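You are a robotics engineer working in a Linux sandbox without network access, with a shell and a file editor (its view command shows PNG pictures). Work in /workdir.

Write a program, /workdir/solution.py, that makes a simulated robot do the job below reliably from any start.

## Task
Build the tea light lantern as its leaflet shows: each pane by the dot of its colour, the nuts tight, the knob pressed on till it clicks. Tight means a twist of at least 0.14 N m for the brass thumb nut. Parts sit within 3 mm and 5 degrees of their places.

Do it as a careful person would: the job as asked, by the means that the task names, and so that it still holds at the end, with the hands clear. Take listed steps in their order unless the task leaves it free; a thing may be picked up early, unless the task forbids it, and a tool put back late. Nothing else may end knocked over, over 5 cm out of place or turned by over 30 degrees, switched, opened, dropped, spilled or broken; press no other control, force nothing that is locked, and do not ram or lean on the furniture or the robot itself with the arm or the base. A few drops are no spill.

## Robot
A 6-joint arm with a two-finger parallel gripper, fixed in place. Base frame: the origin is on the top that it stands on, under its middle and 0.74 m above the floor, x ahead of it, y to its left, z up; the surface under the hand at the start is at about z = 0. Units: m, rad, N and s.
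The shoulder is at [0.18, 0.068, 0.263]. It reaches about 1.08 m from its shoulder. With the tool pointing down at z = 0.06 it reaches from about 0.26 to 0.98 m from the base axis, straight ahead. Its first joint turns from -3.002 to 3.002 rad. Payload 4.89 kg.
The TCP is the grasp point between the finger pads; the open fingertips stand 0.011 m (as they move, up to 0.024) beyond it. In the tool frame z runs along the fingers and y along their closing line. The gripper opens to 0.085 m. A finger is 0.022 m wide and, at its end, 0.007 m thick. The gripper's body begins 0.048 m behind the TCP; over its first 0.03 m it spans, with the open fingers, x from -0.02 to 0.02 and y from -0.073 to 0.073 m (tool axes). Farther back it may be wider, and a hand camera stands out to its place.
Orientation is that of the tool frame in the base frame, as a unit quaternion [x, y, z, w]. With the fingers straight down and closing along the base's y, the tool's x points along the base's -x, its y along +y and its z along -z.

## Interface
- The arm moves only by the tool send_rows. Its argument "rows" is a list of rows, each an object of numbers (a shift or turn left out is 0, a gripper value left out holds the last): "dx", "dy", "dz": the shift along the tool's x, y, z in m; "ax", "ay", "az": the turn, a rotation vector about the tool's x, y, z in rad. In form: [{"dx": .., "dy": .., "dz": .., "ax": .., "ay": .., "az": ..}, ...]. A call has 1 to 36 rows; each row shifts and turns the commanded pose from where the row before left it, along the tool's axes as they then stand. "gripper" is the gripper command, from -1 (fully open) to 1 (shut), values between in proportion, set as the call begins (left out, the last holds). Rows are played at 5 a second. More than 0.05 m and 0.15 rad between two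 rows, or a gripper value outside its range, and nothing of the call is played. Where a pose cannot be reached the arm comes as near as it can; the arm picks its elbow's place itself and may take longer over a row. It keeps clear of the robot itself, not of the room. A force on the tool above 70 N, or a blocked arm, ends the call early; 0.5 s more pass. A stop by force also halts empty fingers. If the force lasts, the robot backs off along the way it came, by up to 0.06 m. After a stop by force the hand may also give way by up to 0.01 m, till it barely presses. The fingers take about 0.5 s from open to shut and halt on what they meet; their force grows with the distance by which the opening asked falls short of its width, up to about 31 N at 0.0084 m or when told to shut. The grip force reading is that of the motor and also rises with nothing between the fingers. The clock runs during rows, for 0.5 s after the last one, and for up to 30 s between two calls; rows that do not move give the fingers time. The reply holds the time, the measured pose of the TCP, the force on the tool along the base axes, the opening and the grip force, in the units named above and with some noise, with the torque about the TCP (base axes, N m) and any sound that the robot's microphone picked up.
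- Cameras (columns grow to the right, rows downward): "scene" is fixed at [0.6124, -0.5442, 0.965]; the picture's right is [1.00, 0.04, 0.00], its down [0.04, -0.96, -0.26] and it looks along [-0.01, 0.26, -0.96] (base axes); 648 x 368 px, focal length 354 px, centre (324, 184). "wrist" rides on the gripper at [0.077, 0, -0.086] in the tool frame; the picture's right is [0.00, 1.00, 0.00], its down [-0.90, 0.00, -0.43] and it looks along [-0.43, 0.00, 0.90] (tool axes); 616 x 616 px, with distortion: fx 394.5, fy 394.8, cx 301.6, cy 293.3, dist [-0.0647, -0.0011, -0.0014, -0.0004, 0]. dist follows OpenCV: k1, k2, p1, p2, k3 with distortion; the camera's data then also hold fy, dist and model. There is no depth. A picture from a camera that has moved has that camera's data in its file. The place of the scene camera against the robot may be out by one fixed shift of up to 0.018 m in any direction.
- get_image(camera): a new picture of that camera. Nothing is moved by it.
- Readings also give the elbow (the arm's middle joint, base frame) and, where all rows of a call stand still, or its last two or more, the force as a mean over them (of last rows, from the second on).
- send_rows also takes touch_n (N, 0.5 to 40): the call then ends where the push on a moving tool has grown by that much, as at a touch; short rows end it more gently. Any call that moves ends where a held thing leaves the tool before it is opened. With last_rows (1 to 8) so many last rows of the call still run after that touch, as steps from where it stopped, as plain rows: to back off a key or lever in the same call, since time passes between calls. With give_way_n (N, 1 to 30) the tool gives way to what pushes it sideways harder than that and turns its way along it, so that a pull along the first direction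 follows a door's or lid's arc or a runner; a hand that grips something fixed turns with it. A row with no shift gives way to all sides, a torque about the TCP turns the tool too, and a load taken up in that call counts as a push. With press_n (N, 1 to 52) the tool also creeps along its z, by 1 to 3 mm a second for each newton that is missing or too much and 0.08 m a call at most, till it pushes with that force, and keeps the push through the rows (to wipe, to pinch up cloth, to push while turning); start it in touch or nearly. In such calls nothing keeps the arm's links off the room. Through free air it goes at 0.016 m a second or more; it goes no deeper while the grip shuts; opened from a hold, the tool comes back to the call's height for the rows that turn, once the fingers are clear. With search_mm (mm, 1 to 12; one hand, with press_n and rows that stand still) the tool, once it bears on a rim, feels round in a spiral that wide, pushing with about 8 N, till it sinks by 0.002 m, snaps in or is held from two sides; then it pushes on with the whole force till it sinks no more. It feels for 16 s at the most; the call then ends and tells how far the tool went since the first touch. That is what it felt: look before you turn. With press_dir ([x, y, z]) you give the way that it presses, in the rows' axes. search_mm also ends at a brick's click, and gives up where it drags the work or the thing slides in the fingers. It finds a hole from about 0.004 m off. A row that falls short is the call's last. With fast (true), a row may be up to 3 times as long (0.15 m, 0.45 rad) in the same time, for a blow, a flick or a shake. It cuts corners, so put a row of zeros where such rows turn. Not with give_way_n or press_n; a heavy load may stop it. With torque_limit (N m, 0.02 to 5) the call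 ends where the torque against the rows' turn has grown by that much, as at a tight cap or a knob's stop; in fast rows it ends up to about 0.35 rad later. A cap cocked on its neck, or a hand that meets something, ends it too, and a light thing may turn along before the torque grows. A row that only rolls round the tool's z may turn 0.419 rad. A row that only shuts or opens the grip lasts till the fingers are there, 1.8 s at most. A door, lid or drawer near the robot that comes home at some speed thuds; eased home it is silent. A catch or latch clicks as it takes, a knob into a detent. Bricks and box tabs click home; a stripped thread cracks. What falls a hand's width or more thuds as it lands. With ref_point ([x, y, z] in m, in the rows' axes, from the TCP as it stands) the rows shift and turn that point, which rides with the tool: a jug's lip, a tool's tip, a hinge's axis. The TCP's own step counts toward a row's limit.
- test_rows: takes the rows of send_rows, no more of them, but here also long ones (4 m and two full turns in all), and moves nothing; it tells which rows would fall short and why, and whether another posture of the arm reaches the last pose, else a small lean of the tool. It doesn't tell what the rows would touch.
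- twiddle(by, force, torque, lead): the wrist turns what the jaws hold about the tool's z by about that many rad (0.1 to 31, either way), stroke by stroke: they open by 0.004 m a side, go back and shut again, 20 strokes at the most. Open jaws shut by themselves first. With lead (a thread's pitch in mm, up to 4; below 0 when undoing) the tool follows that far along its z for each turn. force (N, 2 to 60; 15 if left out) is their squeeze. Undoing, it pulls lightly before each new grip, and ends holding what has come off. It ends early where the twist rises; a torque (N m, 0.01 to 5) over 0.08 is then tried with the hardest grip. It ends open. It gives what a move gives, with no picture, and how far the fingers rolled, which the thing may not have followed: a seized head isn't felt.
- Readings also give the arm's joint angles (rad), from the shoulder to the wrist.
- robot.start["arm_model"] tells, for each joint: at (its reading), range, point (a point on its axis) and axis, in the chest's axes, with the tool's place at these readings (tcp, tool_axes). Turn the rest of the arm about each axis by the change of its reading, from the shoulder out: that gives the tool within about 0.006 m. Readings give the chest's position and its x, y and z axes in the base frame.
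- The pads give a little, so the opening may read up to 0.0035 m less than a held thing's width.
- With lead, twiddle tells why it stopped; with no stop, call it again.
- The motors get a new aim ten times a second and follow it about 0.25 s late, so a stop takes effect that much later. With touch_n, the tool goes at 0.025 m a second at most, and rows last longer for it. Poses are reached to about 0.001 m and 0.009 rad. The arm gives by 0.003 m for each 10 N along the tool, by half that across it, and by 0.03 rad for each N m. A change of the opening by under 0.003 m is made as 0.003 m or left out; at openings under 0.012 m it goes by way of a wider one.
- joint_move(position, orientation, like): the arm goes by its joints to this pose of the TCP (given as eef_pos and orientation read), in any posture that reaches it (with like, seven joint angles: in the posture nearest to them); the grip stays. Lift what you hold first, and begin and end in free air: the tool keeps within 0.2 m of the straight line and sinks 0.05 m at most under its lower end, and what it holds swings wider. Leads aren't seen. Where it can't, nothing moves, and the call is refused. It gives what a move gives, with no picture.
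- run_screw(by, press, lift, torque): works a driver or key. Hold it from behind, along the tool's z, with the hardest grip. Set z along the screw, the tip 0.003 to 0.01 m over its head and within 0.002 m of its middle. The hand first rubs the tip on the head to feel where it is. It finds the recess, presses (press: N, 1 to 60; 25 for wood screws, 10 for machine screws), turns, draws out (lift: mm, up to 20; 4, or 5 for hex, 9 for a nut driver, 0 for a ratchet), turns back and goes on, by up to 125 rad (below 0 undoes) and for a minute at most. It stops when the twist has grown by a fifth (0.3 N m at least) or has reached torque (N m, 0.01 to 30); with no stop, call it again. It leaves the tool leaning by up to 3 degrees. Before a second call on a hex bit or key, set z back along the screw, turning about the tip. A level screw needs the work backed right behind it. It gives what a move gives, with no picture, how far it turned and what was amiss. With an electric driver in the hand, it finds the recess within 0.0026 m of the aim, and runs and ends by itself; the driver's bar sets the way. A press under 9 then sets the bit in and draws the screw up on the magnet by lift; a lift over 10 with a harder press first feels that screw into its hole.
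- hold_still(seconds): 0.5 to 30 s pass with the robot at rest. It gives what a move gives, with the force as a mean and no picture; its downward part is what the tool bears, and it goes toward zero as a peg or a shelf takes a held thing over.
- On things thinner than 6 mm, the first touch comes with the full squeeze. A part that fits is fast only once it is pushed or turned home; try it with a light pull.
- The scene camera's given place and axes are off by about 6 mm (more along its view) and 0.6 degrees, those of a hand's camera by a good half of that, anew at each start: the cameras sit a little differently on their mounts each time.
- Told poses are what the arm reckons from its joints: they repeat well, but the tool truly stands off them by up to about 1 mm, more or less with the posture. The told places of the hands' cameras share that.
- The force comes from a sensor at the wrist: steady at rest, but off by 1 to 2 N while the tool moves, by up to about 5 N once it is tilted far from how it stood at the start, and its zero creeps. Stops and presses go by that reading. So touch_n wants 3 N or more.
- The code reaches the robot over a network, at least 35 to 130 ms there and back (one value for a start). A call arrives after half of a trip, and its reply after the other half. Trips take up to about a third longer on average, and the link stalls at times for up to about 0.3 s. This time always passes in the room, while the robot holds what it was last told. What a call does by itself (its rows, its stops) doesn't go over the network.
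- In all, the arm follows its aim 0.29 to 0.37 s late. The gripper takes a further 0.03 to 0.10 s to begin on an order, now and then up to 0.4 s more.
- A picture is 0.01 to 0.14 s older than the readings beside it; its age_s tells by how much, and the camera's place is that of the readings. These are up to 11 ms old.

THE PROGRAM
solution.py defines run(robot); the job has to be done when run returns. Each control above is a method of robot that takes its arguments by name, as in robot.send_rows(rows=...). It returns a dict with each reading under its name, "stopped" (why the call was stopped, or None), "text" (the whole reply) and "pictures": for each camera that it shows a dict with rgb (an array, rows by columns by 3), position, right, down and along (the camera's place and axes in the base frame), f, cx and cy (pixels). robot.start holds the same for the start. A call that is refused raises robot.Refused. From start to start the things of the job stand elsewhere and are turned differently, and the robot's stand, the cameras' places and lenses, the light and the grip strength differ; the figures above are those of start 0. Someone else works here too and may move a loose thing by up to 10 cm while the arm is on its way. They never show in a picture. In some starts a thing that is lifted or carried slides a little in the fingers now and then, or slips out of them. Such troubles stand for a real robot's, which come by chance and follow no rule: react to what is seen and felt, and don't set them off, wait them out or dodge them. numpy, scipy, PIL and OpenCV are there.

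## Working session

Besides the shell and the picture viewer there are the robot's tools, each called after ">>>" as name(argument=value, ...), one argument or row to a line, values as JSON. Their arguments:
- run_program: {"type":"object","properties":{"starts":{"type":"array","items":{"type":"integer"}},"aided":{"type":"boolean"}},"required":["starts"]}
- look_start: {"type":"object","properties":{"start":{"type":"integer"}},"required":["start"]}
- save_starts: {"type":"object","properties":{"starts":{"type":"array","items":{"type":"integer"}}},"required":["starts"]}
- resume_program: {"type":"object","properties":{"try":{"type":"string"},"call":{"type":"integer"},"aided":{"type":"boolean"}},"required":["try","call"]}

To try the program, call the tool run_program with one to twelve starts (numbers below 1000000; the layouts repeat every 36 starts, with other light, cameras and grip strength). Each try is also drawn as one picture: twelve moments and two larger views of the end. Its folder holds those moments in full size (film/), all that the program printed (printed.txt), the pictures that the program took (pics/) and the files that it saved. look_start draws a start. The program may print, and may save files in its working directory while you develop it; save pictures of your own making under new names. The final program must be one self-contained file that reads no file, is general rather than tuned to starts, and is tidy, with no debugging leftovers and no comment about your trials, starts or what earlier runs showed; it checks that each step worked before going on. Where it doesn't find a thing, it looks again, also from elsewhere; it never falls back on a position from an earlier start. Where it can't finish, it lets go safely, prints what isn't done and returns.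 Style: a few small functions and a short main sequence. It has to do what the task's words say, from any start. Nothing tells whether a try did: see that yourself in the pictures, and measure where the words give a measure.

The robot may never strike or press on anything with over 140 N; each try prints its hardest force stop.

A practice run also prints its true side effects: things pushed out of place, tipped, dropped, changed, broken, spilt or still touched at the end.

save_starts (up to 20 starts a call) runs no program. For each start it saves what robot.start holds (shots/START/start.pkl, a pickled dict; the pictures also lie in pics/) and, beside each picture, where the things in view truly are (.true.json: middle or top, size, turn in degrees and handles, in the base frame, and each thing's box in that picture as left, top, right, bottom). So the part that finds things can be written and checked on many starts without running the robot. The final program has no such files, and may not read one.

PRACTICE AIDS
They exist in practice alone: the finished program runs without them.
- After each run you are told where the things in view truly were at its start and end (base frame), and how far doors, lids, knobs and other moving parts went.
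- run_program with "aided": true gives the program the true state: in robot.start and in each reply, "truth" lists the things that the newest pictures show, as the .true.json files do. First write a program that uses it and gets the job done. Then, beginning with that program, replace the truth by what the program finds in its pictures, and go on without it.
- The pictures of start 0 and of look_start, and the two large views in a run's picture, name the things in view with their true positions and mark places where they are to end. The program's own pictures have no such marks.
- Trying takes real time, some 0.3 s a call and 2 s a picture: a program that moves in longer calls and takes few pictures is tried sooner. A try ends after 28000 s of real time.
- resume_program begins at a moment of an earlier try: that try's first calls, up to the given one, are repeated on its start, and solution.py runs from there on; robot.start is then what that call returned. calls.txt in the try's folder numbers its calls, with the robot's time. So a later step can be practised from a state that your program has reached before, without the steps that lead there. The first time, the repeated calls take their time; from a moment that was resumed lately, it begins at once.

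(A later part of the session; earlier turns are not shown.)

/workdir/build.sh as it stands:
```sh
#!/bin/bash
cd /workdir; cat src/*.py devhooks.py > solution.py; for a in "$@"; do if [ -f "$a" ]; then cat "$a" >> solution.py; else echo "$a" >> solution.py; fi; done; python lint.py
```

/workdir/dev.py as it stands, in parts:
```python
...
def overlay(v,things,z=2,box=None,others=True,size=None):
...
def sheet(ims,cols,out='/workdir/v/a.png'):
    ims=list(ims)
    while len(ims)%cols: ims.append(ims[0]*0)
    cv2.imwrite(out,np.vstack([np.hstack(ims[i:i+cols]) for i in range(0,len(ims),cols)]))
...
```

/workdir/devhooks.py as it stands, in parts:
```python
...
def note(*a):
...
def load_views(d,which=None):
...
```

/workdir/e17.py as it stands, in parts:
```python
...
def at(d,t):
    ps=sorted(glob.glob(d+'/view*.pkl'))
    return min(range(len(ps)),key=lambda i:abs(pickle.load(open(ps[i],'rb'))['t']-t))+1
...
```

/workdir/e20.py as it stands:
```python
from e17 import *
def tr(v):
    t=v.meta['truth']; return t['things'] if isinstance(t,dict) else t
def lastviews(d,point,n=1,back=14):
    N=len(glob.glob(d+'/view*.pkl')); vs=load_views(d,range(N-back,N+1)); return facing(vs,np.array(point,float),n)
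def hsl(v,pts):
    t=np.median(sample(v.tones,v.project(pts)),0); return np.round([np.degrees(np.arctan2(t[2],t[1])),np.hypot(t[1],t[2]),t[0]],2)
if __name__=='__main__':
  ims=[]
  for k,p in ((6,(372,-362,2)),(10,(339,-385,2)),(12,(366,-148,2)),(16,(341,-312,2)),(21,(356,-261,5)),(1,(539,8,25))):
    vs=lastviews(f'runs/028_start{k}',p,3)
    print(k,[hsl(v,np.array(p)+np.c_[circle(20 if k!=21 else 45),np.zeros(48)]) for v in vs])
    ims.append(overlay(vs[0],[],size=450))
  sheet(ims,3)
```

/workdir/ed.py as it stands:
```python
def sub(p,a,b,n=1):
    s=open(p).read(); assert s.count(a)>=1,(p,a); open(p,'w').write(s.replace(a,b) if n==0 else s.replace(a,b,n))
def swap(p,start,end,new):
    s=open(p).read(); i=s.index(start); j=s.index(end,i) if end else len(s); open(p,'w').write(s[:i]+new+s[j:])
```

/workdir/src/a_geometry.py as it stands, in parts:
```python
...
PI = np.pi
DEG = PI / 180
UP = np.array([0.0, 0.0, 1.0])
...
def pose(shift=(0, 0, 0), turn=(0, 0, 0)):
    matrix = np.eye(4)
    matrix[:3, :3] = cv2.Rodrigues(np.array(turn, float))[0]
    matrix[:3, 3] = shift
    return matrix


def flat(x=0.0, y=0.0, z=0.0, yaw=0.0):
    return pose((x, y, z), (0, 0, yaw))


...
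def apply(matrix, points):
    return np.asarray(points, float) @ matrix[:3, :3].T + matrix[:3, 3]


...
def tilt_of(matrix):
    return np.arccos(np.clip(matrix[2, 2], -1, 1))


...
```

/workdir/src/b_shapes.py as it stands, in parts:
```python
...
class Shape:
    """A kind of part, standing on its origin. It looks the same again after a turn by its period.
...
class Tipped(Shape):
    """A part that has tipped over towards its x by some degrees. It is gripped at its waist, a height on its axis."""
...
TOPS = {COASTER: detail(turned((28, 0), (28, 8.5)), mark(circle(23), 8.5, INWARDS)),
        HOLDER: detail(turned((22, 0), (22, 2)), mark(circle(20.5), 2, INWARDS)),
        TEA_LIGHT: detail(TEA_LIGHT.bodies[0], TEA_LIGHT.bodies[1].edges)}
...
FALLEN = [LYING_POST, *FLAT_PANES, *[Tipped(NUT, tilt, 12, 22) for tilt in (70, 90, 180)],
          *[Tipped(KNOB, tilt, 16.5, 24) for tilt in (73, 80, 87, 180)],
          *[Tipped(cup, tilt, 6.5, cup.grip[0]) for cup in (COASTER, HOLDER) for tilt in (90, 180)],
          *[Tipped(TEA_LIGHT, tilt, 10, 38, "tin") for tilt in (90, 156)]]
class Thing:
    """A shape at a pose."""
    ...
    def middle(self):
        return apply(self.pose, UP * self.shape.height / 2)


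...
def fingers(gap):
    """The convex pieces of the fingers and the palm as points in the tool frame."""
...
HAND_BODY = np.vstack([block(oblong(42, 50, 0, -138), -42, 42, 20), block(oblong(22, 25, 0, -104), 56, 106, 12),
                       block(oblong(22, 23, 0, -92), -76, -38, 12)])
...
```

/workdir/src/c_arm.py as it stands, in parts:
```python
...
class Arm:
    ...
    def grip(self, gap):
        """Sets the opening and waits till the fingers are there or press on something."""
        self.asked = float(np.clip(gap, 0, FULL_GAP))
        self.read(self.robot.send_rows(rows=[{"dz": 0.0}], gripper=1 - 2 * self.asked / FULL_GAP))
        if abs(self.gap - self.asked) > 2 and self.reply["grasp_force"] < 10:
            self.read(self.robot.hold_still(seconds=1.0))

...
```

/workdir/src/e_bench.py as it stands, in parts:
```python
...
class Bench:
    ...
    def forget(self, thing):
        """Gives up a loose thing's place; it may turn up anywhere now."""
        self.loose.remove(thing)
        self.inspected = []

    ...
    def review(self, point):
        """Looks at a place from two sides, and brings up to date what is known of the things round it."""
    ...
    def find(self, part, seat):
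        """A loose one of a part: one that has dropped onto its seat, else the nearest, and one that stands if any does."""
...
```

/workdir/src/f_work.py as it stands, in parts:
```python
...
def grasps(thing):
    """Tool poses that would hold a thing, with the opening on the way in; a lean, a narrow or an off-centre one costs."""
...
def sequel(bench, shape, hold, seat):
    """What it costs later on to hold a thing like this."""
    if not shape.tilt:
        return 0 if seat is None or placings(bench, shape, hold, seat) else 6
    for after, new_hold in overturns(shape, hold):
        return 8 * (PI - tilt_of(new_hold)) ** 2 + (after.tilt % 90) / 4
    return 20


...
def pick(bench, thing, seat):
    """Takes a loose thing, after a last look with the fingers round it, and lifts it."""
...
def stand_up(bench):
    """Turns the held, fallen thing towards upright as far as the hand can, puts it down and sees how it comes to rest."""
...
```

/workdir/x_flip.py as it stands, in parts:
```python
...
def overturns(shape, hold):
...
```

>>> run_program(
  starts=[3,9,13,19,24,31],
  aided=true,
)

```text
start 3: the program ran to its end; ended at 618 s after 397 calls; force stops 0; side effects: none; picture: runs/031_start3/film.png
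truly, at the start (base frame, m): slate lantern base middle [0.562, -0.272, 0.056], turned 134.0 degrees; cork coaster middle [0.44, -0.34, 0.007], turned 53.0 degrees; tea light holder middle [0.356, -0.095, 0.007], turned -164.0 degrees; white tea light middle [0.476, -0.124, 0.014], turned 46.0 degrees; grooved post middle [0.318, -0.255, 0.039], turned 157.0 degrees; grooved post middle [0.255, -0.214, 0.039], turned -143.0 degrees; grooved post middle [0.397, -0.142, 0.039], turned -155.0 degrees; grooved post middle [0.528, -0.029, 0.039], turned -130.0 degrees; red pane middle [0.695, -0.472, 0.042], turned -54.0 degrees; yellow pane middle [0.627, -0.522, 0.042], turned -54.0 degrees; green pane middle [0.727, -0.449, 0.042], turned -54.0 degrees; blue pane middle [0.66, -0.498, 0.042], turned -54.0 degrees; top frame middle [0.454, 0.026, 0.017], turned -45.0 degrees; copper vent cowl middle [0.614, -0.127, 0.025], turned -29.0 degrees; brass thumb nut middle [0.544, -0.414, 0.009], turned 62.0 degrees; brass thumb nut middle [0.614, -0.383, 0.009], turned -53.0 degrees
truly, at the end (base frame, m): slate lantern base middle [0.562, -0.272, 0.056], turned 134.0 degrees; cork coaster middle [0.562, -0.272, 0.023], turned 26.0 degrees; tea light holder middle [0.562, -0.272, 0.032], turned 164.0 degrees; white tea light middle [0.562, -0.272, 0.042], turned 31.0 degrees; grooved post middle [0.318, -0.255, 0.039], turned 157.0 degrees; grooved post middle [0.255, -0.214, 0.039], turned -143.0 degrees; red pane middle [0.695, -0.472, 0.042], turned -54.0 degrees; yellow pane middle [0.627, -0.522, 0.042], turned -54.0 degrees; green pane middle [0.727, -0.449, 0.042], turned -54.0 degrees; blue pane middle [0.66, -0.498, 0.042], turned -54.0 degrees; top frame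 middle [0.454, 0.026, 0.017], turned -45.0 degrees; copper vent cowl middle [0.614, -0.127, 0.025], turned -29.0 degrees; brass thumb nut middle [0.374, -0.444, 0.009], turned -3.0 degrees; brass thumb nut middle [0.338, -0.355, 0.009], turned -179.0 degrees; brass thumb nut middle [0.503, -0.529, 0.009], turned 135.0 degrees; brass thumb nut middle [0.469, -0.437, 0.009], turned 49.0 degrees
The lantern is built.

start 9: the program ran to its end; ended at 478 s after 286 calls; force stops 0; side effects: none; picture: runs/031_start9/film.png
truly, at the start (base frame, m): slate lantern base middle [0.325, 0.711, 0.056], turned 46.0 degrees; cork coaster middle [0.314, 0.472, 0.007], turned 136.0 degrees; tea light holder middle [0.115, 0.641, 0.007], turned 159.0 degrees; white tea light middle [0.194, 0.605, 0.014], turned -77.0 degrees; grooved post middle [0.228, 0.415, 0.039], turned 67.0 degrees; grooved post middle [0.241, 0.567, 0.039], turned -116.0 degrees; grooved post middle [0.365, 0.597, 0.039], turned -151.0 degrees; grooved post middle [0.1, 0.741, 0.039], turned 66.0 degrees; red pane middle [0.55, 0.846, 0.042], turned 35.0 degrees; yellow pane middle [0.598, 0.777, 0.042], turned 35.0 degrees; green pane middle [0.528, 0.879, 0.042], turned 35.0 degrees; blue pane middle [0.575, 0.81, 0.042], turned 35.0 degrees; top frame middle [0.043, 0.55, 0.017], turned 40.0 degrees; copper vent cowl middle [0.19, 0.791, 0.025], turned 43.0 degrees; brass thumb nut middle [0.5, 0.696, 0.009], turned 26.0 degrees; brass thumb nut middle [0.473, 0.763, 0.009], turned 143.0 degrees
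truly, at the end (base frame, m): slate lantern base middle [0.325, 0.711, 0.056], turned 46.0 degrees; cork coaster middle [0.325, 0.711, 0.023], turned -164.0 degrees; tea light holder middle [0.325, 0.711, 0.032], turned -151.0 degrees; white tea light middle [0.325, 0.71, 0.042], turned -38.0 degrees; grooved post middle [0.228, 0.415, 0.039], turned 67.0 degrees; grooved post middle [0.241, 0.567, 0.039], turned -116.0 degrees; grooved post middle [0.365, 0.597, 0.039], turned -151.0 degrees; grooved post middle [0.1, 0.741, 0.039], turned 66.0 degrees; red pane middle [0.55, 0.846, 0.042], turned 35.0 degrees; yellow pane middle [0.598, 0.777, 0.042], turned 35.0 degrees; green pane middle [0.528, 0.879, 0.042], turned 35.0 degrees; blue pane middle [0.575, 0.81, 0.042], turned 35.0 degrees; top frame middle [0.043, 0.55, 0.017], turned 40.0 degrees; copper vent cowl middle [0.19, 0.791, 0.025], turned 43.0 degrees; brass thumb nut middle [0.5, 0.696, 0.009], turned 26.0 degrees; brass thumb nut middle [0.473, 0.763, 0.009], turned 143.0 degrees
The lantern is built.

start 13: the program ran to its end; ended at 500 s after 313 calls; force stops 0; side effects: none; picture: runs/031_start13/film.png
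truly, at the start (base frame, m): slate lantern base middle [0.548, -0.402, 0.056], turned 41.0 degrees; cork coaster middle [0.366, -0.348, 0.007], turned 33.0 degrees; tea light holder middle [0.373, -0.001, 0.007], turned -127.0 degrees; white tea light middle [0.702, -0.159, 0.014], turned 123.0 degrees; grooved post middle [0.604, -0.226, 0.039], turned -44.0 degrees; grooved post middle [0.329, -0.192, 0.039], turned 26.0 degrees; grooved post middle [0.495, -0.306, 0.039], turned -145.0 degrees; grooved post middle [0.381, -0.128, 0.039], turned 52.0 degrees; red pane middle [0.831, -0.461, 0.042], turned -43.0 degrees; yellow pane middle [0.774, -0.522, 0.042], turned -43.0 degrees; green pane middle [0.858, -0.432, 0.042], turned -43.0 degrees; blue pane middle [0.801, -0.493, 0.042], turned -43.0 degrees; top frame middle [0.511, -0.021, 0.017], turned -41.0 degrees; copper vent cowl middle [0.463, -0.162, 0.025], turned 21.0 degrees; brass thumb nut middle [0.639, -0.466, 0.009], turned -16.0 degrees; brass thumb nut middle [0.638, -0.343, 0.009], turned -33.0 degrees
truly, at the end (base frame, m): slate lantern base middle [0.548, -0.402, 0.056], turned 41.0 degrees; cork coaster middle [0.548, -0.402, 0.023], turned 21.0 degrees; tea light holder middle [0.547, -0.402, 0.032], turned 104.0 degrees; white tea light middle [0.548, -0.402, 0.042], turned 23.0 degrees; grooved post middle [0.604, -0.226, 0.039], turned -44.0 degrees; grooved post middle [0.329, -0.192, 0.039], turned 26.0 degrees; grooved post middle [0.495, -0.306, 0.039], turned -145.0 degrees; grooved post middle [0.381, -0.128, 0.039], turned 52.0 degrees; yellow pane middle [0.774, -0.522, 0.042], turned -43.0 degrees; green pane middle [0.858, -0.432, 0.042], turned -43.0 degrees; blue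 pane middle [0.801, -0.493, 0.042], turned -43.0 degrees; top frame middle [0.511, -0.021, 0.017], turned -41.0 degrees; copper vent cowl middle [0.463, -0.162, 0.025], turned 21.0 degrees; brass thumb nut middle [0.448, -0.537, 0.009], turned -36.0 degrees; brass thumb nut middle [0.674, -0.28, 0.009], turned -86.0 degrees; brass thumb nut middle [0.752, -0.311, 0.009], turned 95.0 degrees
The lantern is built.

start 19: the program ran to its end; ended at 529 s after 314 calls; force stops 0; side effects: none; picture: runs/031_start19/film.png
truly, at the start (base frame, m): slate lantern base middle [0.494, -0.333, 0.056], turned 34.0 degrees; cork coaster middle [0.455, -0.139, 0.007], turned 138.0 degrees; tea light holder middle [0.733, -0.333, 0.007], turned -27.0 degrees; white tea light middle [0.496, -0.05, 0.014], turned -52.0 degrees; grooved post middle [0.526, -0.202, 0.039], turned 60.0 degrees; grooved post middle [0.565, 0.018, 0.039], turned -48.0 degrees; grooved post middle [0.369, -0.06, 0.039], turned 119.0 degrees; grooved post middle [0.623, -0.211, 0.039], turned 158.0 degrees; red pane middle [0.796, -0.414, 0.042], turned -43.0 degrees; yellow pane middle [0.739, -0.475, 0.042], turned -43.0 degrees; green pane middle [0.823, -0.384, 0.042], turned -43.0 degrees; blue pane middle [0.766, -0.446, 0.042], turned -43.0 degrees; top frame middle [0.484, 0.088, 0.017], turned -37.0 degrees; copper vent cowl middle [0.649, -0.104, 0.025], turned -35.0 degrees; brass thumb nut middle [0.65, -0.409, 0.009], turned -26.0 degrees; brass thumb nut middle [0.656, -0.305, 0.009], turned -28.0 degrees
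truly, at the end (base frame, m): slate lantern base middle [0.494, -0.333, 0.056], turned 34.0 degrees; cork coaster middle [0.495, -0.333, 0.023], turned 144.0 degrees; tea light holder middle [0.495, -0.333, 0.032], turned -154.0 degrees; white tea light middle [0.494, -0.333, 0.042], turned -93.0 degrees; grooved post middle [0.526, -0.202, 0.039], turned 60.0 degrees; grooved post middle [0.565, 0.018, 0.039], turned -48.0 degrees; grooved post middle [0.369, -0.06, 0.039], turned 119.0 degrees; grooved post middle [0.623, -0.211, 0.039], turned 158.0 degrees; yellow pane middle [0.739, -0.475, 0.042], turned -43.0 degrees; green pane middle [0.823, -0.384, 0.042], turned -43.0 degrees; blue pane middle [0.766, -0.446, 0.042], turned -43.0 degrees; top frame middle [0.484, 0.088, 0.017], turned -37.0 degrees; copper vent cowl middle [0.649, -0.104, 0.025], turned -35.0 degrees; brass thumb nut middle [0.65, -0.409, 0.009], turned -26.0 degrees; brass thumb nut middle [0.656, -0.305, 0.009], turned -28.0 degrees; brass thumb nut middle [0.37, -0.219, 0.009], turned -80.0 degrees
The lantern is built.

start 24: the program ran to its end; ended at 429 s after 263 calls; force stops 0; side effects: none; picture: runs/031_start24/film.png
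truly, at the start (base frame, m): slate lantern base middle [0.604, -0.404, 0.056], turned -49.0 degrees; cork coaster middle [0.521, -0.195, 0.007], turned -33.0 degrees; tea light holder middle [0.699, -0.54, 0.007], turned 98.0 degrees; white tea light middle [0.657, -0.188, 0.014], turned -32.0 degrees; grooved post middle [0.386, -0.113, 0.039], turned 146.0 degrees; grooved post middle [0.649, -0.292, 0.039], turned 177.0 degrees; grooved post middle [0.757, -0.294, 0.039], turned -83.0 degrees; grooved post middle [0.445, -0.135, 0.039], turned 128.0 degrees; red pane middle [0.89, -0.523, 0.042], turned -39.0 degrees; yellow pane middle [0.838, -0.588, 0.042], turned -39.0 degrees; green pane middle [0.916, -0.492, 0.042], turned -39.0 degrees; blue pane middle [0.863, -0.556, 0.042], turned -39.0 degrees; top frame middle [0.62, -0.068, 0.017], turned -43.0 degrees; copper vent cowl middle [0.765, -0.198, 0.025], turned -40.0 degrees; brass thumb nut middle [0.751, -0.435, 0.009], turned 2.0 degrees; brass thumb nut middle [0.89, -0.324, 0.009], turned -118.0 degrees
truly, at the end (base frame, m): slate lantern base middle [0.604, -0.404, 0.056], turned -49.0 degrees; cork coaster middle [0.604, -0.404, 0.023], turned -11.0 degrees; tea light holder middle [0.604, -0.403, 0.032], turned 72.0 degrees; white tea light middle [0.604, -0.404, 0.042], turned -36.0 degrees; grooved post middle [0.386, -0.113, 0.039], turned 146.0 degrees; grooved post middle [0.649, -0.292, 0.039], turned 177.0 degrees; grooved post middle [0.757, -0.294, 0.039], turned -83.0 degrees; grooved post middle [0.445, -0.135, 0.039], turned 128.0 degrees; red pane middle [0.89, -0.523, 0.042], turned -39.0 degrees; yellow pane middle [0.838, -0.588, 0.042], turned -39.0 degrees; green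 pane middle [0.916, -0.492, 0.042], turned -39.0 degrees; blue pane middle [0.863, -0.556, 0.042], turned -39.0 degrees; top frame middle [0.62, -0.068, 0.017], turned -43.0 degrees; copper vent cowl middle [0.765, -0.198, 0.025], turned -40.0 degrees; brass thumb nut middle [0.751, -0.435, 0.009], turned 2.0 degrees; brass thumb nut middle [0.89, -0.324, 0.009], turned -118.0 degrees
The lantern is built.

start 31: the program ran to its end; ended at 373 s after 238 calls; force stops 0; side effects: none; picture: runs/031_start31/film.png
truly, at the start (base frame, m): slate lantern base middle [0.582, -0.321, 0.056], turned 170.0 degrees; cork coaster middle [0.349, -0.162, 0.007], turned -110.0 degrees; tea light holder middle [0.502, -0.169, 0.007], turned -107.0 degrees; white tea light middle [0.618, -0.138, 0.014], turned 59.0 degrees; grooved post middle [0.36, -0.249, 0.039], turned 145.0 degrees; grooved post middle [0.423, -0.394, 0.039], turned 111.0 degrees; grooved post middle [0.554, -0.073, 0.039], turned 96.0 degrees; grooved post middle [0.458, -0.123, 0.039], turned 163.0 degrees; red pane middle [0.771, -0.499, 0.042], turned -35.0 degrees; yellow pane middle [0.723, -0.567, 0.042], turned -35.0 degrees; green pane middle [0.795, -0.466, 0.042], turned -35.0 degrees; blue pane middle [0.746, -0.535, 0.042], turned -35.0 degrees; top frame middle [0.505, 0.031, 0.017], turned -67.0 degrees; copper vent cowl middle [0.685, -0.191, 0.025], turned -44.0 degrees; brass thumb nut middle [0.61, -0.484, 0.009], turned 62.0 degrees; brass thumb nut middle [0.776, -0.366, 0.009], turned 60.0 degrees
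truly, at the end (base frame, m): slate lantern base middle [0.582, -0.321, 0.056], turned 170.0 degrees; cork coaster middle [0.582, -0.322, 0.023], turned -149.0 degrees; tea light holder middle [0.582, -0.322, 0.032], turned -175.0 degrees; white tea light middle [0.582, -0.321, 0.042], turned -2.0 degrees; grooved post middle [0.36, -0.249, 0.039], turned 145.0 degrees; grooved post middle [0.423, -0.394, 0.039], turned 111.0 degrees; grooved post middle [0.458, -0.123, 0.039], turned 163.0 degrees; red pane middle [0.771, -0.499, 0.042], turned -35.0 degrees; yellow pane middle [0.723, -0.567, 0.042], turned -35.0 degrees; green pane middle [0.795, -0.466, 0.042], turned -35.0 degrees; blue pane middle [0.746, -0.535, 0.042], turned -35.0 degrees; copper vent cowl middle [0.717, -0.143, 0.025], turned -44.0 degrees; brass thumb nut middle [0.61, -0.484, 0.009], turned 62.0 degrees; brass thumb nut middle [0.776, -0.366, 0.009], turned 60.0 degrees; brass thumb nut middle [0.725, -0.25, 0.009], turned -65.0 degrees; brass thumb nut middle [0.769, -0.218, 0.009], turned 103.0 degrees
The lantern is built.
```

```bash
cd /workdir && for d in runs/031_start*; do echo "== ${d#*_start}"; grep -E "FLIP|TROUBLE|SLIP|  top |^ *[0-9]* grasp (coaster|holder|tea)|accept (coaster|holder|tea)" $d/log.txt | awk '$1>45' | sed -E 's/\[[^]]*\]//g; s/posture//; s/ way.*//; s/tea light/tea/' | tr -s ' ' | cut -c1-48 | tr '\n' ';'; echo; done
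```

```text
== 13
 116 grasp coaster 180 lean 0.00; 143 FLIPPING coaster; 169 accept coaster 0 0.00 0.67; 169 FLIPPED coaster; 169 grasp coaster 0 lean 0.00; 220 top 0.25; 223 grasp holder 180 lean 0.00; 250 TROUBLE the fingers met something beside th; 257 grasp holder 180 lean 30.00; 315 accept holder 0 -0.03 0.76; 315 grasp holder 0 lean 2.83; 393 top 0.45; 396 grasp tea 180 lean 0.00; 426 FLIPPING tea; 456 accept tea 0 0.00 0.71; 456 FLIPPED tea; 456 grasp tea 0 lean 0.00;
== 19
 81 grasp coaster 180 lean 0.00; 106 FLIPPING coaster; 135 accept coaster 0 0.00 0.68; 135 FLIPPED coaster; 135 grasp coaster 0 lean 0.00; 158 TROUBLE the coaster has gone from its place; 178 accept coaster 0 0.00 0.64; 178 grasp coaster 0 lean 0.00; 212 SLIP coaster at 51.00 49.70 0.00; 212 TROUBLE the coaster slipped out of the fing; 235 accept coaster 0 -0.03 0.75; 235 grasp coaster 0 lean 0.52; 294 top -0.02; 297 grasp holder 180 lean 0.00; 326 FLIPPING holder; 360 accept holder 0 0.00 0.77; 360 FLIPPED holder; 360 grasp holder 0 lean 0.00; 426 top 0.08; 429 grasp tea 180 lean 0.00; 456 FLIPPING tea; 486 accept tea 0 0.00 0.74; 486 FLIPPED tea; 486 grasp tea 0 lean 0.00;
== 24
 78 FLIPPING coaster; 106 accept coaster 0 0.00 0.70; 106 FLIPPED coaster; 106 grasp coaster 0 lean 0.00; 160 top -0.01; 162 grasp holder 180 lean 0.00; 188 FLIPPING holder; 218 accept holder 0 0.00 0.82; 218 FLIPPED holder; 218 grasp holder 0 lean 0.00; 242 TROUBLE the holder has gone from its place; 268 accept holder 0 0.00 0.78; 268 grasp holder 0 lean 0.00; 322 top -0.01; 325 grasp tea 180 lean 0.00; 356 FLIPPING tea; 385 accept tea 0 0.00 0.69; 385 FLIPPED tea; 385 grasp tea 0 lean 0.00;
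== 3
 183 grasp coaster 180 lean 0.00; 209 FLIPPING coaster; 237 accept coaster 0 0.00 0.69; 237 FLIPPED coaster; 237 grasp coaster 0 lean 0.00; 290 top 0.58; 293 grasp holder 180 lean 0.00; 322 FLIPPING holder; 353 accept holder 0 180.00 0.77; 353 FLIPPED holder; 353 grasp holder 0 lean 0.00; 380 SLIP holder at 39.00 38.00 0.00; 380 TROUBLE the holder slipped out of the finge; 404 accept holder 0 0.00 0.80; 404 grasp holder 0 lean 0.00; 432 SLIP holder at 39.00 38.00 0.10; 432 TROUBLE the holder slipped out of the finge; 458 accept holder 0 0.00 0.78; 458 grasp holder 0 lean 0.00; 514 top 0.38; 516 grasp tea 180 lean 0.00; 544 SLIP tea at 34.00 34.60 0.00; 544 TROUBLE the tea slipped out of the fingers; 570 accept tea 0 0.00 0.73; 570 grasp tea 0 lean 0.00;
== 31
 76 FLIPPING coaster; 103 accept coaster 0 0.00 0.73; 103 FLIPPED coaster; 103 grasp coaster 0 lean 0.00; 157 top -0.08; 160 grasp holder 180 lean 0.00; 183 FLIPPING holder; 212 accept holder 0 0.00 0.79; 212 FLIPPED holder; 212 grasp holder 0 lean 0.00; 267 top 0.22; 270 grasp tea 180 lean 0.00; 300 FLIPPING tea; 330 accept tea 0 0.00 0.75; 330 FLIPPED tea; 330 grasp tea 0 lean 0.00;
== 9
 132 grasp coaster 180 lean 0.00; 158 FLIPPING coaster; 188 accept coaster 0 0.00 0.69; 188 FLIPPED coaster; 188 grasp coaster 0 lean 0.00; 243 top 0.48; 246 grasp holder 180 lean 0.00; 277 FLIPPING holder; 309 accept holder 0 0.00 0.80; 309 FLIPPED holder; 309 grasp holder 0 lean 0.00; 373 top 0.28; 376 grasp tea 180 lean 0.00; 400 FLIPPING tea; 429 accept tea 0 0.00 0.69; 429 FLIPPED tea; 429 grasp tea 0 lean 0.00;
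```

```bash
cd /workdir && cat > e31.py <<'E'
from dev import *
for sh in [s for s in FALLEN if s.part in TOPS]:
    t=Thing(sh,flat()); res={}
    for cost,(tool,op) in grasps(t):
        hp=np.vstack([apply(tool,HAND_BODY),apply(tool,np.vstack(fingers(round(op))))])
        if hp[:,2].min()<0.5: continue
        hold=inv(tool)@t.pose
        for after,nh in overturns(sh,hold):
            c=cost+8*(PI-tilt_of(nh))**2+(after.tilt%90)/4
            k=(round((PI-tilt_of(tool))/DEG),after.tilt,round((PI-tilt_of(nh))/DEG)); res[k]=min(res.get(k,99),round(c,1)); break
    print(sh.name,sh.tilt,sh.grip,sorted(res.items(),key=lambda x:x[1])[:5])
E
python e31.py; awk '$1>=140 && $1<=170' runs/031_start19/log.txt | cut -c1-140; awk '$1>=218 && $1<=256' runs/031_start24/log.txt | cut -c1-140;  awk '$1>=223 && $1<=320' runs/031_start13/log.txt | cut -c1-150
```

```text
coaster 90 (56, np.float64(23.5), 1.5) [((48, 0, 42), np.float64(14.4)), ((54, 0, 36), np.float64(14.5)), ((42, 5, 43), np.float64(14.6)), ((36, 5, 49), np.float64(14.6)), ((60, 0, 30), np.float64(14.8))]
coaster 180 (56, np.float64(2.0000000000000036), 1.5) [((48, 90, 42), np.float64(14.4)), ((42, 90, 48), np.float64(14.4)), ((54, 90, 36), np.float64(14.5)), ((36, 95, 49), np.float64(14.6)), ((36, 90, 54), np.float64(14.6))]
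holder 90 (44, np.float64(17.5), 1.5) [((48, 0, 42), np.float64(14.4)), ((54, 0, 36), np.float64(14.5)), ((42, 5, 43), np.float64(14.6)), ((36, 5, 49), np.float64(14.6)), ((36, 10, 44), np.float64(14.8))]
holder 180 (44, np.float64(2.0000000000000036), 1.5) [((48, 90, 42), np.float64(14.4)), ((42, 90, 48), np.float64(14.4)), ((54, 90, 36), np.float64(14.5)), ((36, 95, 49), np.float64(14.6)), ((36, 90, 54), np.float64(14.6))]
tea light 90 (38, np.float64(14.5), 1.5) [((48, 0, 42), np.float64(14.4)), ((42, 0, 48), np.float64(14.4)), ((54, 0, 36), np.float64(14.5)), ((42, 5, 43), np.float64(14.6)), ((36, 5, 49), np.float64(14.6))]
tea light 156 (38, np.float64(12.35305970204901), 1.5) [((48, 66, 42), np.float64(30.9)), ((42, 66, 48), np.float64(30.9)), ((54, 66, 36), np.float64(31.0)), ((36, 71, 49), np.float64(31.1)), ((36, 66, 54), np.float64(31.1))]
 149   see coaster [0.04 0.05 0.00] [0.00 0.00 0.00] 0.60 0.83
 158   see coaster [-0.75 -2.62 0.00] [0.00 0.00 0.00] -0.01 0.00
 158 TROUBLE the coaster has gone from its place
 165   see nut [0.02 -0.08 0.00] [0.00 0.00 0.00] 0.67 1.00
 165 candidates coaster t0 [ 293. -373.    0.] 0.66; coaster t180 [ 293. -373.    0.] 0.64; coaster t180 [ 291. -368.   20.] 0.53; coaster t
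 218 candidates holder t0 [ 372. -405.    0.] 0.82; holder t0 [ 373. -404.    6.] 0.76; holder t180 [ 374. -405.    0.] 0.75; holder t180 [ 
 218   aslant holder 180 [376.9 -404.8 -5.12] 15.96 0.77
 218   aslant holder 0 [372.5 -404.9 -0.10] 1.14 0.82
 218 accept holder 0 [372.3 -404.6 0.00] 0.00 0.82
 218 FLIPPED holder
 218 grasp holder 0 [372.3 -404.6 28.3] posture [-1.18 0.13 418.6] lean 0.00 way 3 opening 62 hold x 0.00
 234   see holder [-0.38 0.10 0.00] [0.00 0.00 0.00] 0.60 1.00
 242   see holder [4.92 4.41 0.00] [0.00 0.00 0.00] 0.01 0.00
 242 TROUBLE the holder has gone from its place
 250 candidates holder t0 [ 445. -386.    0.] 0.71; holder t0 [ 440. -386.   20.] 0.64; holder t180 [ 445. -386.    0.] 0.64; holder t180 [ 
 223   left True [0.88 1.00 0.00] 0.61 True
 223 CHECKPOINT 1 real 204.51 cpu 40.26 MB 269
 223 grasp holder 180 [373.7 -1.33 23.8] posture [-0.45 0.86 628.3] lean 0.00 way 3 opening 62 hold x 0.00
 241   see holder [-0.87 0.20 0.00] [0.00 0.00 0.00] 0.54 1.00
 250     stop [373.6 -1.00 32.3] gap 62.40 stopped in row 5: the force on the tool changed by as much as was asked; the commanded pose now lies on the
 250 TROUBLE the fingers met something beside the holder
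 257   see frame [-0.69 0.24 0.00] [0.00 0.00 0.10] 0.69 0.76
 257   see post [0.11 0.13 0.00] [0.00 0.00 -1.11] 0.57 0.99
 257   see holder [-0.15 0.28 0.00] [0.00 0.00 0.00] 0.76 1.00
 257 candidates
 257 grasp holder 180 [380.1 -0.85 25.9] posture [-0.31 -0.27 478.8] lean 30.00 way 3 opening 62 hold x -6.53
 273   see holder [0.25 -0.86 0.00] [0.00 0.00 0.00] 0.46 1.00
 282   see holder [0.19 0.13 0.00] [0.00 0.00 0.00] 0.47 1.00
 283   closed 44 39.00 43.70 17.80
 283   hold moved [0.21 -0.44 0.12] [0.12 -0.00 0.00] 0.42
 284 touch down holder 105 [315.9 -334.4 0.00] lean 45.21
 297   lower 30.00 True foot [-130.2 203.7 30.2] [1.00 0.30 0.60]
 298   miss [0.12 0.22 -0.17] 0
 300   lower 6.00 True foot [-130.2 203.5 5.61] [0.90 0.10 0.80]
 303     stop [328.3 -322.9 34.9] gap 43.70 stopped in row 10: the force on the tool changed by as much as was asked; the commanded pose now lies on t
 303   lower -12.00 False foot [-130.0 203.7 -0.29] [1.00 -0.60 1.80]
 315 candidates holder t0 [ 292. -348.    0.] 0.75; holder t180 [ 292. -348.    0.] 0.74; holder t0 [ 294. -346.    6.] 0.63; holder t180 [ 295. -346.
 315   aslant holder 90 [300.4 -330.0 2.49] 61.53 0.57
 315   aslant holder 0 [292.1 -348.3 -1.98] 2.83 0.80
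 315   aslant holder 180 [292.4 -347.3 -3.21] 6.08 0.77
 315 accept holder 0 [292.1 -348.3 -1.98] -0.03 0.76
 315 grasp holder 0 [292.7 -347.0 26.3] posture [-1.29 0.02 522.3] lean 2.83 way 3 opening 62 hold x 0.00
```

```bash
cd /workdir && python - <<'E'
from ed import *
F='src/f_work.py'
sub(F,'''        return 8 * (PI - tilt_of(new_hold)) ** 2 + (after.tilt % 90) / 4
    return 20''','''        return 8 * (PI - tilt_of(new_hold)) ** 2 + (after.tilt - max(0, shape.tilt - 90)) / 4
    return 23''')
E
cat > x_flip.py <<'E'


_fit = fit_part
_done = []
_right = right_way_up
FLIP = [None]


def right_way_up(views, thing, others):
    thing = _right(views, thing, others)
    part = thing.shape.part
    if FLIP[0] is not part:
        return thing
    place = thing.pose @ thing.shape.rest @ pose(UP * part.height, (PI, 0, 0))
    shape = min((s for s in [part, *FALLEN] if s.part is part), key=lambda s: abs(s.tilt * DEG - tilt_of(place)))
    return Thing(shape, min((place @ flat(yaw=k * DEG) @ inv(shape.rest) for k in range(360)), key=tilt_of))


def fit_part(bench, shape, seat, entry):
    if shape in TOPS and shape not in _done:
        _done.append(shape)
        thing = bench.find(shape, seat)
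        fake = Tipped(Shape(shape.name, shape.colour, shape.bodies[:1]), 180, shape.height / 2, shape.grip[0])
        fake.part = shape
        thing.shape = fake
        FLIP[0] = shape
        try:
            for _ in range(3):
                if thing.shape.tilt:
                    pick(bench, thing, None)
                    stand_up(bench)
                    thing = bench.find(shape, seat)
        finally:
            FLIP[0] = None
            for other in [t for t in bench.loose if t.shape.part is shape and t is not bench.held]:
                bench.forget(other)
        note("FLIPPED", shape.name)
        bench.review(thing.middle())
    _fit(bench, shape, seat, entry)
E
./build.sh x_flip.py DEV_BY=1 DEV_MOST=10 DEV_STOP=3; grep -n "" runs/031_start13/calls.txt | awk -F'[: ]+' '1' | grep -E " 2(4[6-9]|5[01])\.[0-9]" | cut -c1-260 | head; python - <<'E'
from e20 import *
d='runs/031_start13'; n=at(d,241); vs=load_views(d,[n,n+1,n+2]); sheet([overlay(v,[],size=500) for v in vs],3)
E
```

```text
unused []
160:160 246.2 s send_rows
161:161 247.1 s send_rows
162:162 248.0 s send_rows
163:163 249.6 s send_rows
164:164 250.7 s send_rows
165:165 251.8 s send_rows
166:166 251.8 s test_rows
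```

View /workdir/v/a.png

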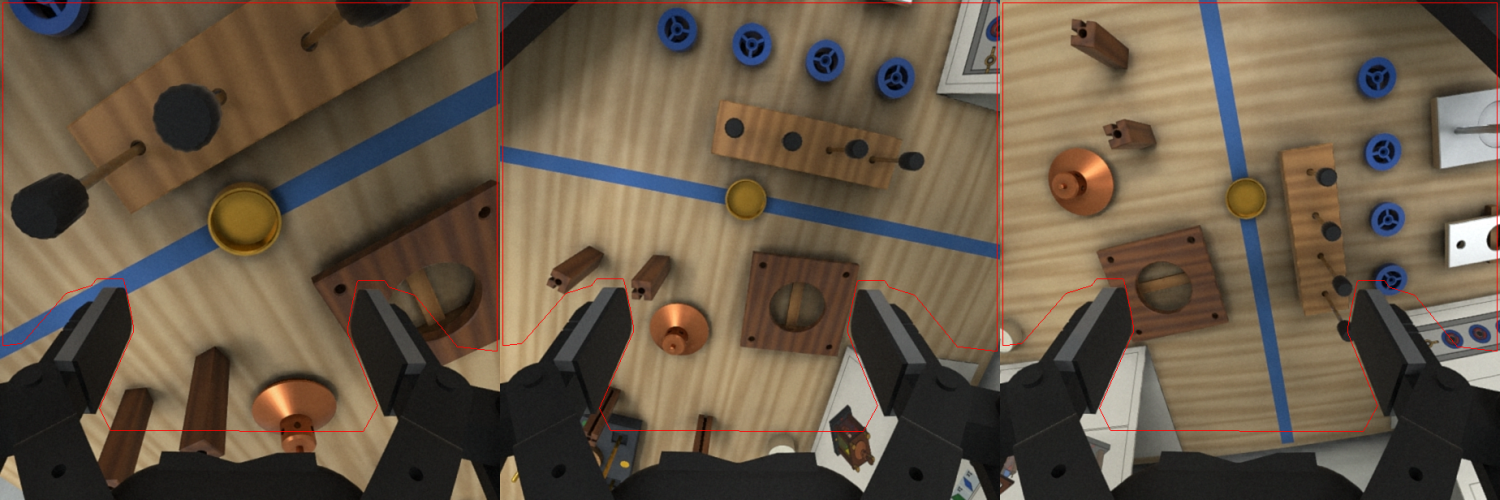

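>>> run_program(
  starts=[3,9,19,24,31],
  aided=true,
)

```text
start 3: the program crashed; ended at 1546 s after 1974 calls; force stops 0; side effects: none; picture: runs/032_start3/film.png
truly, at the start (base frame, m): slate lantern base middle [0.562, -0.272, 0.056], turned 134.0 degrees; cork coaster middle [0.44, -0.34, 0.007], turned 53.0 degrees; tea light holder middle [0.356, -0.095, 0.007], turned -164.0 degrees; white tea light middle [0.476, -0.124, 0.014], turned 46.0 degrees; grooved post middle [0.318, -0.255, 0.039], turned 157.0 degrees; grooved post middle [0.255, -0.214, 0.039], turned -143.0 degrees; grooved post middle [0.397, -0.142, 0.039], turned -155.0 degrees; grooved post middle [0.528, -0.029, 0.039], turned -130.0 degrees; red pane middle [0.695, -0.472, 0.042], turned -54.0 degrees; yellow pane middle [0.627, -0.522, 0.042], turned -54.0 degrees; green pane middle [0.727, -0.449, 0.042], turned -54.0 degrees; blue pane middle [0.66, -0.498, 0.042], turned -54.0 degrees; top frame middle [0.454, 0.026, 0.017], turned -45.0 degrees; copper vent cowl middle [0.614, -0.127, 0.025], turned -29.0 degrees; brass thumb nut middle [0.544, -0.414, 0.009], turned 62.0 degrees; brass thumb nut middle [0.614, -0.383, 0.009], turned -53.0 degrees
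truly, at the end (base frame, m): slate lantern base middle [0.562, -0.272, 0.056], turned 134.0 degrees; cork coaster middle [0.562, -0.271, 0.024], turned 105.0 degrees; tea light holder middle [0.563, -0.271, 0.033], turned 7.0 degrees; grooved post middle [0.318, -0.255, 0.039], turned 157.0 degrees; grooved post middle [0.255, -0.214, 0.039], turned -143.0 degrees; grooved post middle [0.397, -0.142, 0.039], turned -155.0 degrees; grooved post middle [0.528, -0.029, 0.039], turned -130.0 degrees; red pane middle [0.695, -0.472, 0.042], turned -54.0 degrees; yellow pane middle [0.627, -0.522, 0.042], turned -54.0 degrees; green pane middle [0.727, -0.449, 0.042], turned -54.0 degrees; blue pane middle [0.66, -0.498, 0.042], turned -54.0 degrees; top frame middle [0.454, 0.026, 0.017], turned -45.0 degrees; copper vent cowl middle [0.614, -0.127, 0.025], turned -29.0 degrees; brass thumb nut middle [0.484, -0.484, 0.01], turned 103.0 degrees; brass thumb nut middle [0.508, -0.354, 0.011], turned 82.0 degrees; brass thumb nut middle [0.7, -0.236, 0.009], turned 151.0 degrees
dev stop: no tea light was found

start 9: the program ran to its end; ended at 540 s after 292 calls; force stops 0; side effects: none; picture: runs/032_start9/film.png
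truly, at the start (base frame, m): slate lantern base middle [0.325, 0.711, 0.056], turned 46.0 degrees; cork coaster middle [0.314, 0.472, 0.007], turned 136.0 degrees; tea light holder middle [0.115, 0.641, 0.007], turned 159.0 degrees; white tea light middle [0.194, 0.605, 0.014], turned -77.0 degrees; grooved post middle [0.228, 0.415, 0.039], turned 67.0 degrees; grooved post middle [0.241, 0.567, 0.039], turned -116.0 degrees; grooved post middle [0.365, 0.597, 0.039], turned -151.0 degrees; grooved post middle [0.1, 0.741, 0.039], turned 66.0 degrees; red pane middle [0.55, 0.846, 0.042], turned 35.0 degrees; yellow pane middle [0.598, 0.777, 0.042], turned 35.0 degrees; green pane middle [0.528, 0.879, 0.042], turned 35.0 degrees; blue pane middle [0.575, 0.81, 0.042], turned 35.0 degrees; top frame middle [0.043, 0.55, 0.017], turned 40.0 degrees; copper vent cowl middle [0.19, 0.791, 0.025], turned 43.0 degrees; brass thumb nut middle [0.5, 0.696, 0.009], turned 26.0 degrees; brass thumb nut middle [0.473, 0.763, 0.009], turned 143.0 degrees
truly, at the end (base frame, m): slate lantern base middle [0.325, 0.711, 0.056], turned 46.0 degrees; cork coaster middle [0.368, 0.366, 0.028], turned 135.0 degrees; tea light holder middle [0.115, 0.641, 0.007], turned 159.0 degrees; grooved post middle [0.228, 0.415, 0.039], turned 67.0 degrees; grooved post middle [0.241, 0.567, 0.039], turned -116.0 degrees; grooved post middle [0.365, 0.597, 0.039], turned -151.0 degrees; grooved post middle [0.1, 0.741, 0.039], turned 66.0 degrees; red pane middle [0.55, 0.846, 0.042], turned 35.0 degrees; yellow pane middle [0.598, 0.777, 0.042], turned 35.0 degrees; green pane middle [0.528, 0.879, 0.042], turned 35.0 degrees; blue pane middle [0.575, 0.81, 0.042], turned 35.0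 degrees; top frame middle [0.043, 0.55, 0.017], turned 40.0 degrees; copper vent cowl middle [0.19, 0.791, 0.025], turned 43.0 degrees; brass thumb nut middle [0.5, 0.696, 0.009], turned 26.0 degrees; brass thumb nut middle [0.473, 0.763, 0.009], turned 143.0 degrees; brass thumb nut middle [0.445, 0.499, 0.009], turned 62.0 degrees
Not done: the coaster has gone from its place, so the lantern has only 0 of its parts.

start 19: the program ran to its end; ended at 837 s after 456 calls; force stops 0; side effects: none; picture: runs/032_start19/film.png
truly, at the start (base frame, m): slate lantern base middle [0.494, -0.333, 0.056], turned 34.0 degrees; cork coaster middle [0.455, -0.139, 0.007], turned 138.0 degrees; tea light holder middle [0.733, -0.333, 0.007], turned -27.0 degrees; white tea light middle [0.496, -0.05, 0.014], turned -52.0 degrees; grooved post middle [0.526, -0.202, 0.039], turned 60.0 degrees; grooved post middle [0.565, 0.018, 0.039], turned -48.0 degrees; grooved post middle [0.369, -0.06, 0.039], turned 119.0 degrees; grooved post middle [0.623, -0.211, 0.039], turned 158.0 degrees; red pane middle [0.796, -0.414, 0.042], turned -43.0 degrees; yellow pane middle [0.739, -0.475, 0.042], turned -43.0 degrees; green pane middle [0.823, -0.384, 0.042], turned -43.0 degrees; blue pane middle [0.766, -0.446, 0.042], turned -43.0 degrees; top frame middle [0.484, 0.088, 0.017], turned -37.0 degrees; copper vent cowl middle [0.649, -0.104, 0.025], turned -35.0 degrees; brass thumb nut middle [0.65, -0.409, 0.009], turned -26.0 degrees; brass thumb nut middle [0.656, -0.305, 0.009], turned -28.0 degrees
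truly, at the end (base frame, m): slate lantern base middle [0.494, -0.333, 0.056], turned 34.0 degrees; cork coaster middle [0.495, -0.333, 0.024], turned 178.0 degrees; tea light holder middle [0.495, -0.334, 0.032], turned -23.0 degrees; white tea light middle [0.495, -0.333, 0.042], turned 71.0 degrees; grooved post middle [0.526, -0.202, 0.039], turned 60.0 degrees; grooved post middle [0.565, 0.018, 0.039], turned -48.0 degrees; grooved post middle [0.369, -0.06, 0.039], turned 119.0 degrees; grooved post middle [0.623, -0.211, 0.039], turned 158.0 degrees; yellow pane middle [0.739, -0.475, 0.042], turned -43.0 degrees; green pane middle [0.823, -0.384, 0.042], turned -43.0 degrees; blue pane middle [0.766, -0.446, 0.042], turned -43.0 degrees; top frame middle [0.484, 0.088, 0.017], turned -37.0 degrees; copper vent cowl middle [0.649, -0.104, 0.025], turned -35.0 degrees; brass thumb nut middle [0.65, -0.409, 0.009], turned -26.0 degrees; brass thumb nut middle [0.656, -0.305, 0.009], turned -28.0 degrees; brass thumb nut middle [0.371, -0.218, 0.009], turned -79.0 degrees
The lantern is built.

start 24: the program ran to its end; ended at 689 s after 370 calls; force stops 0; side effects: none; picture: runs/032_start24/film.png
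truly, at the start (base frame, m): slate lantern base middle [0.604, -0.404, 0.056], turned -49.0 degrees; cork coaster middle [0.521, -0.195, 0.007], turned -33.0 degrees; tea light holder middle [0.699, -0.54, 0.007], turned 98.0 degrees; white tea light middle [0.657, -0.188, 0.014], turned -32.0 degrees; grooved post middle [0.386, -0.113, 0.039], turned 146.0 degrees; grooved post middle [0.649, -0.292, 0.039], turned 177.0 degrees; grooved post middle [0.757, -0.294, 0.039], turned -83.0 degrees; grooved post middle [0.445, -0.135, 0.039], turned 128.0 degrees; red pane middle [0.89, -0.523, 0.042], turned -39.0 degrees; yellow pane middle [0.838, -0.588, 0.042], turned -39.0 degrees; green pane middle [0.916, -0.492, 0.042], turned -39.0 degrees; blue pane middle [0.863, -0.556, 0.042], turned -39.0 degrees; top frame middle [0.62, -0.068, 0.017], turned -43.0 degrees; copper vent cowl middle [0.765, -0.198, 0.025], turned -40.0 degrees; brass thumb nut middle [0.751, -0.435, 0.009], turned 2.0 degrees; brass thumb nut middle [0.89, -0.324, 0.009], turned -118.0 degrees
truly, at the end (base frame, m): slate lantern base middle [0.604, -0.404, 0.056], turned -49.0 degrees; cork coaster middle [0.343, -0.362, 0.028], turned 1.0 degrees; tea light holder middle [0.699, -0.54, 0.007], turned 98.0 degrees; white tea light middle [0.657, -0.188, 0.014], turned -32.0 degrees; grooved post middle [0.386, -0.113, 0.039], turned 146.0 degrees; grooved post middle [0.649, -0.292, 0.039], turned 177.0 degrees; grooved post middle [0.757, -0.294, 0.039], turned -83.0 degrees; grooved post middle [0.445, -0.135, 0.039], turned 128.0 degrees; red pane middle [0.89, -0.523, 0.042], turned -39.0 degrees; yellow pane middle [0.838, -0.588, 0.042], turned -39.0 degrees; green pane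 middle [0.916, -0.492, 0.042], turned -39.0 degrees; blue pane middle [0.863, -0.556, 0.042], turned -39.0 degrees; top frame middle [0.62, -0.068, 0.017], turned -43.0 degrees; copper vent cowl middle [0.765, -0.198, 0.025], turned -40.0 degrees; brass thumb nut middle [0.751, -0.435, 0.009], turned 2.0 degrees; brass thumb nut middle [0.89, -0.324, 0.009], turned -118.0 degrees
Not done: the coaster has gone from its place, so the lantern has only 0 of its parts.

start 31: the program ran to its end; ended at 842 s after 453 calls; force stops 0; side effects: none; picture: runs/032_start31/film.png
truly, at the start (base frame, m): slate lantern base middle [0.582, -0.321, 0.056], turned 170.0 degrees; cork coaster middle [0.349, -0.162, 0.007], turned -110.0 degrees; tea light holder middle [0.502, -0.169, 0.007], turned -107.0 degrees; white tea light middle [0.618, -0.138, 0.014], turned 59.0 degrees; grooved post middle [0.36, -0.249, 0.039], turned 145.0 degrees; grooved post middle [0.423, -0.394, 0.039], turned 111.0 degrees; grooved post middle [0.554, -0.073, 0.039], turned 96.0 degrees; grooved post middle [0.458, -0.123, 0.039], turned 163.0 degrees; red pane middle [0.771, -0.499, 0.042], turned -35.0 degrees; yellow pane middle [0.723, -0.567, 0.042], turned -35.0 degrees; green pane middle [0.795, -0.466, 0.042], turned -35.0 degrees; blue pane middle [0.746, -0.535, 0.042], turned -35.0 degrees; top frame middle [0.505, 0.031, 0.017], turned -67.0 degrees; copper vent cowl middle [0.685, -0.191, 0.025], turned -44.0 degrees; brass thumb nut middle [0.61, -0.484, 0.009], turned 62.0 degrees; brass thumb nut middle [0.776, -0.366, 0.009], turned 60.0 degrees
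truly, at the end (base frame, m): slate lantern base middle [0.582, -0.321, 0.056], turned 170.0 degrees; cork coaster middle [0.582, -0.321, 0.023], turned -161.0 degrees; tea light holder middle [0.582, -0.322, 0.032], turned 7.0 degrees; white tea light middle [0.581, -0.321, 0.042], turned -139.0 degrees; grooved post middle [0.36, -0.249, 0.039], turned 145.0 degrees; grooved post middle [0.423, -0.394, 0.039], turned 111.0 degrees; grooved post middle [0.458, -0.123, 0.039], turned 163.0 degrees; red pane middle [0.771, -0.499, 0.042], turned -35.0 degrees; yellow pane middle [0.723, -0.567, 0.042], turned -35.0 degrees; green pane middle [0.795, -0.466, 0.042], turned -35.0 degrees; blue pane middle [0.746, -0.535, 0.042], turned -35.0 degrees; copper vent cowl middle [0.685, -0.191, 0.025], turned -44.0 degrees; brass thumb nut middle [0.61, -0.484, 0.009], turned 62.0 degrees; brass thumb nut middle [0.776, -0.366, 0.009], turned 60.0 degrees; brass thumb nut middle [0.725, -0.25, 0.009], turned -65.0 degrees; brass thumb nut middle [0.769, -0.218, 0.009], turned 103.0 degrees
The lantern is built.
```

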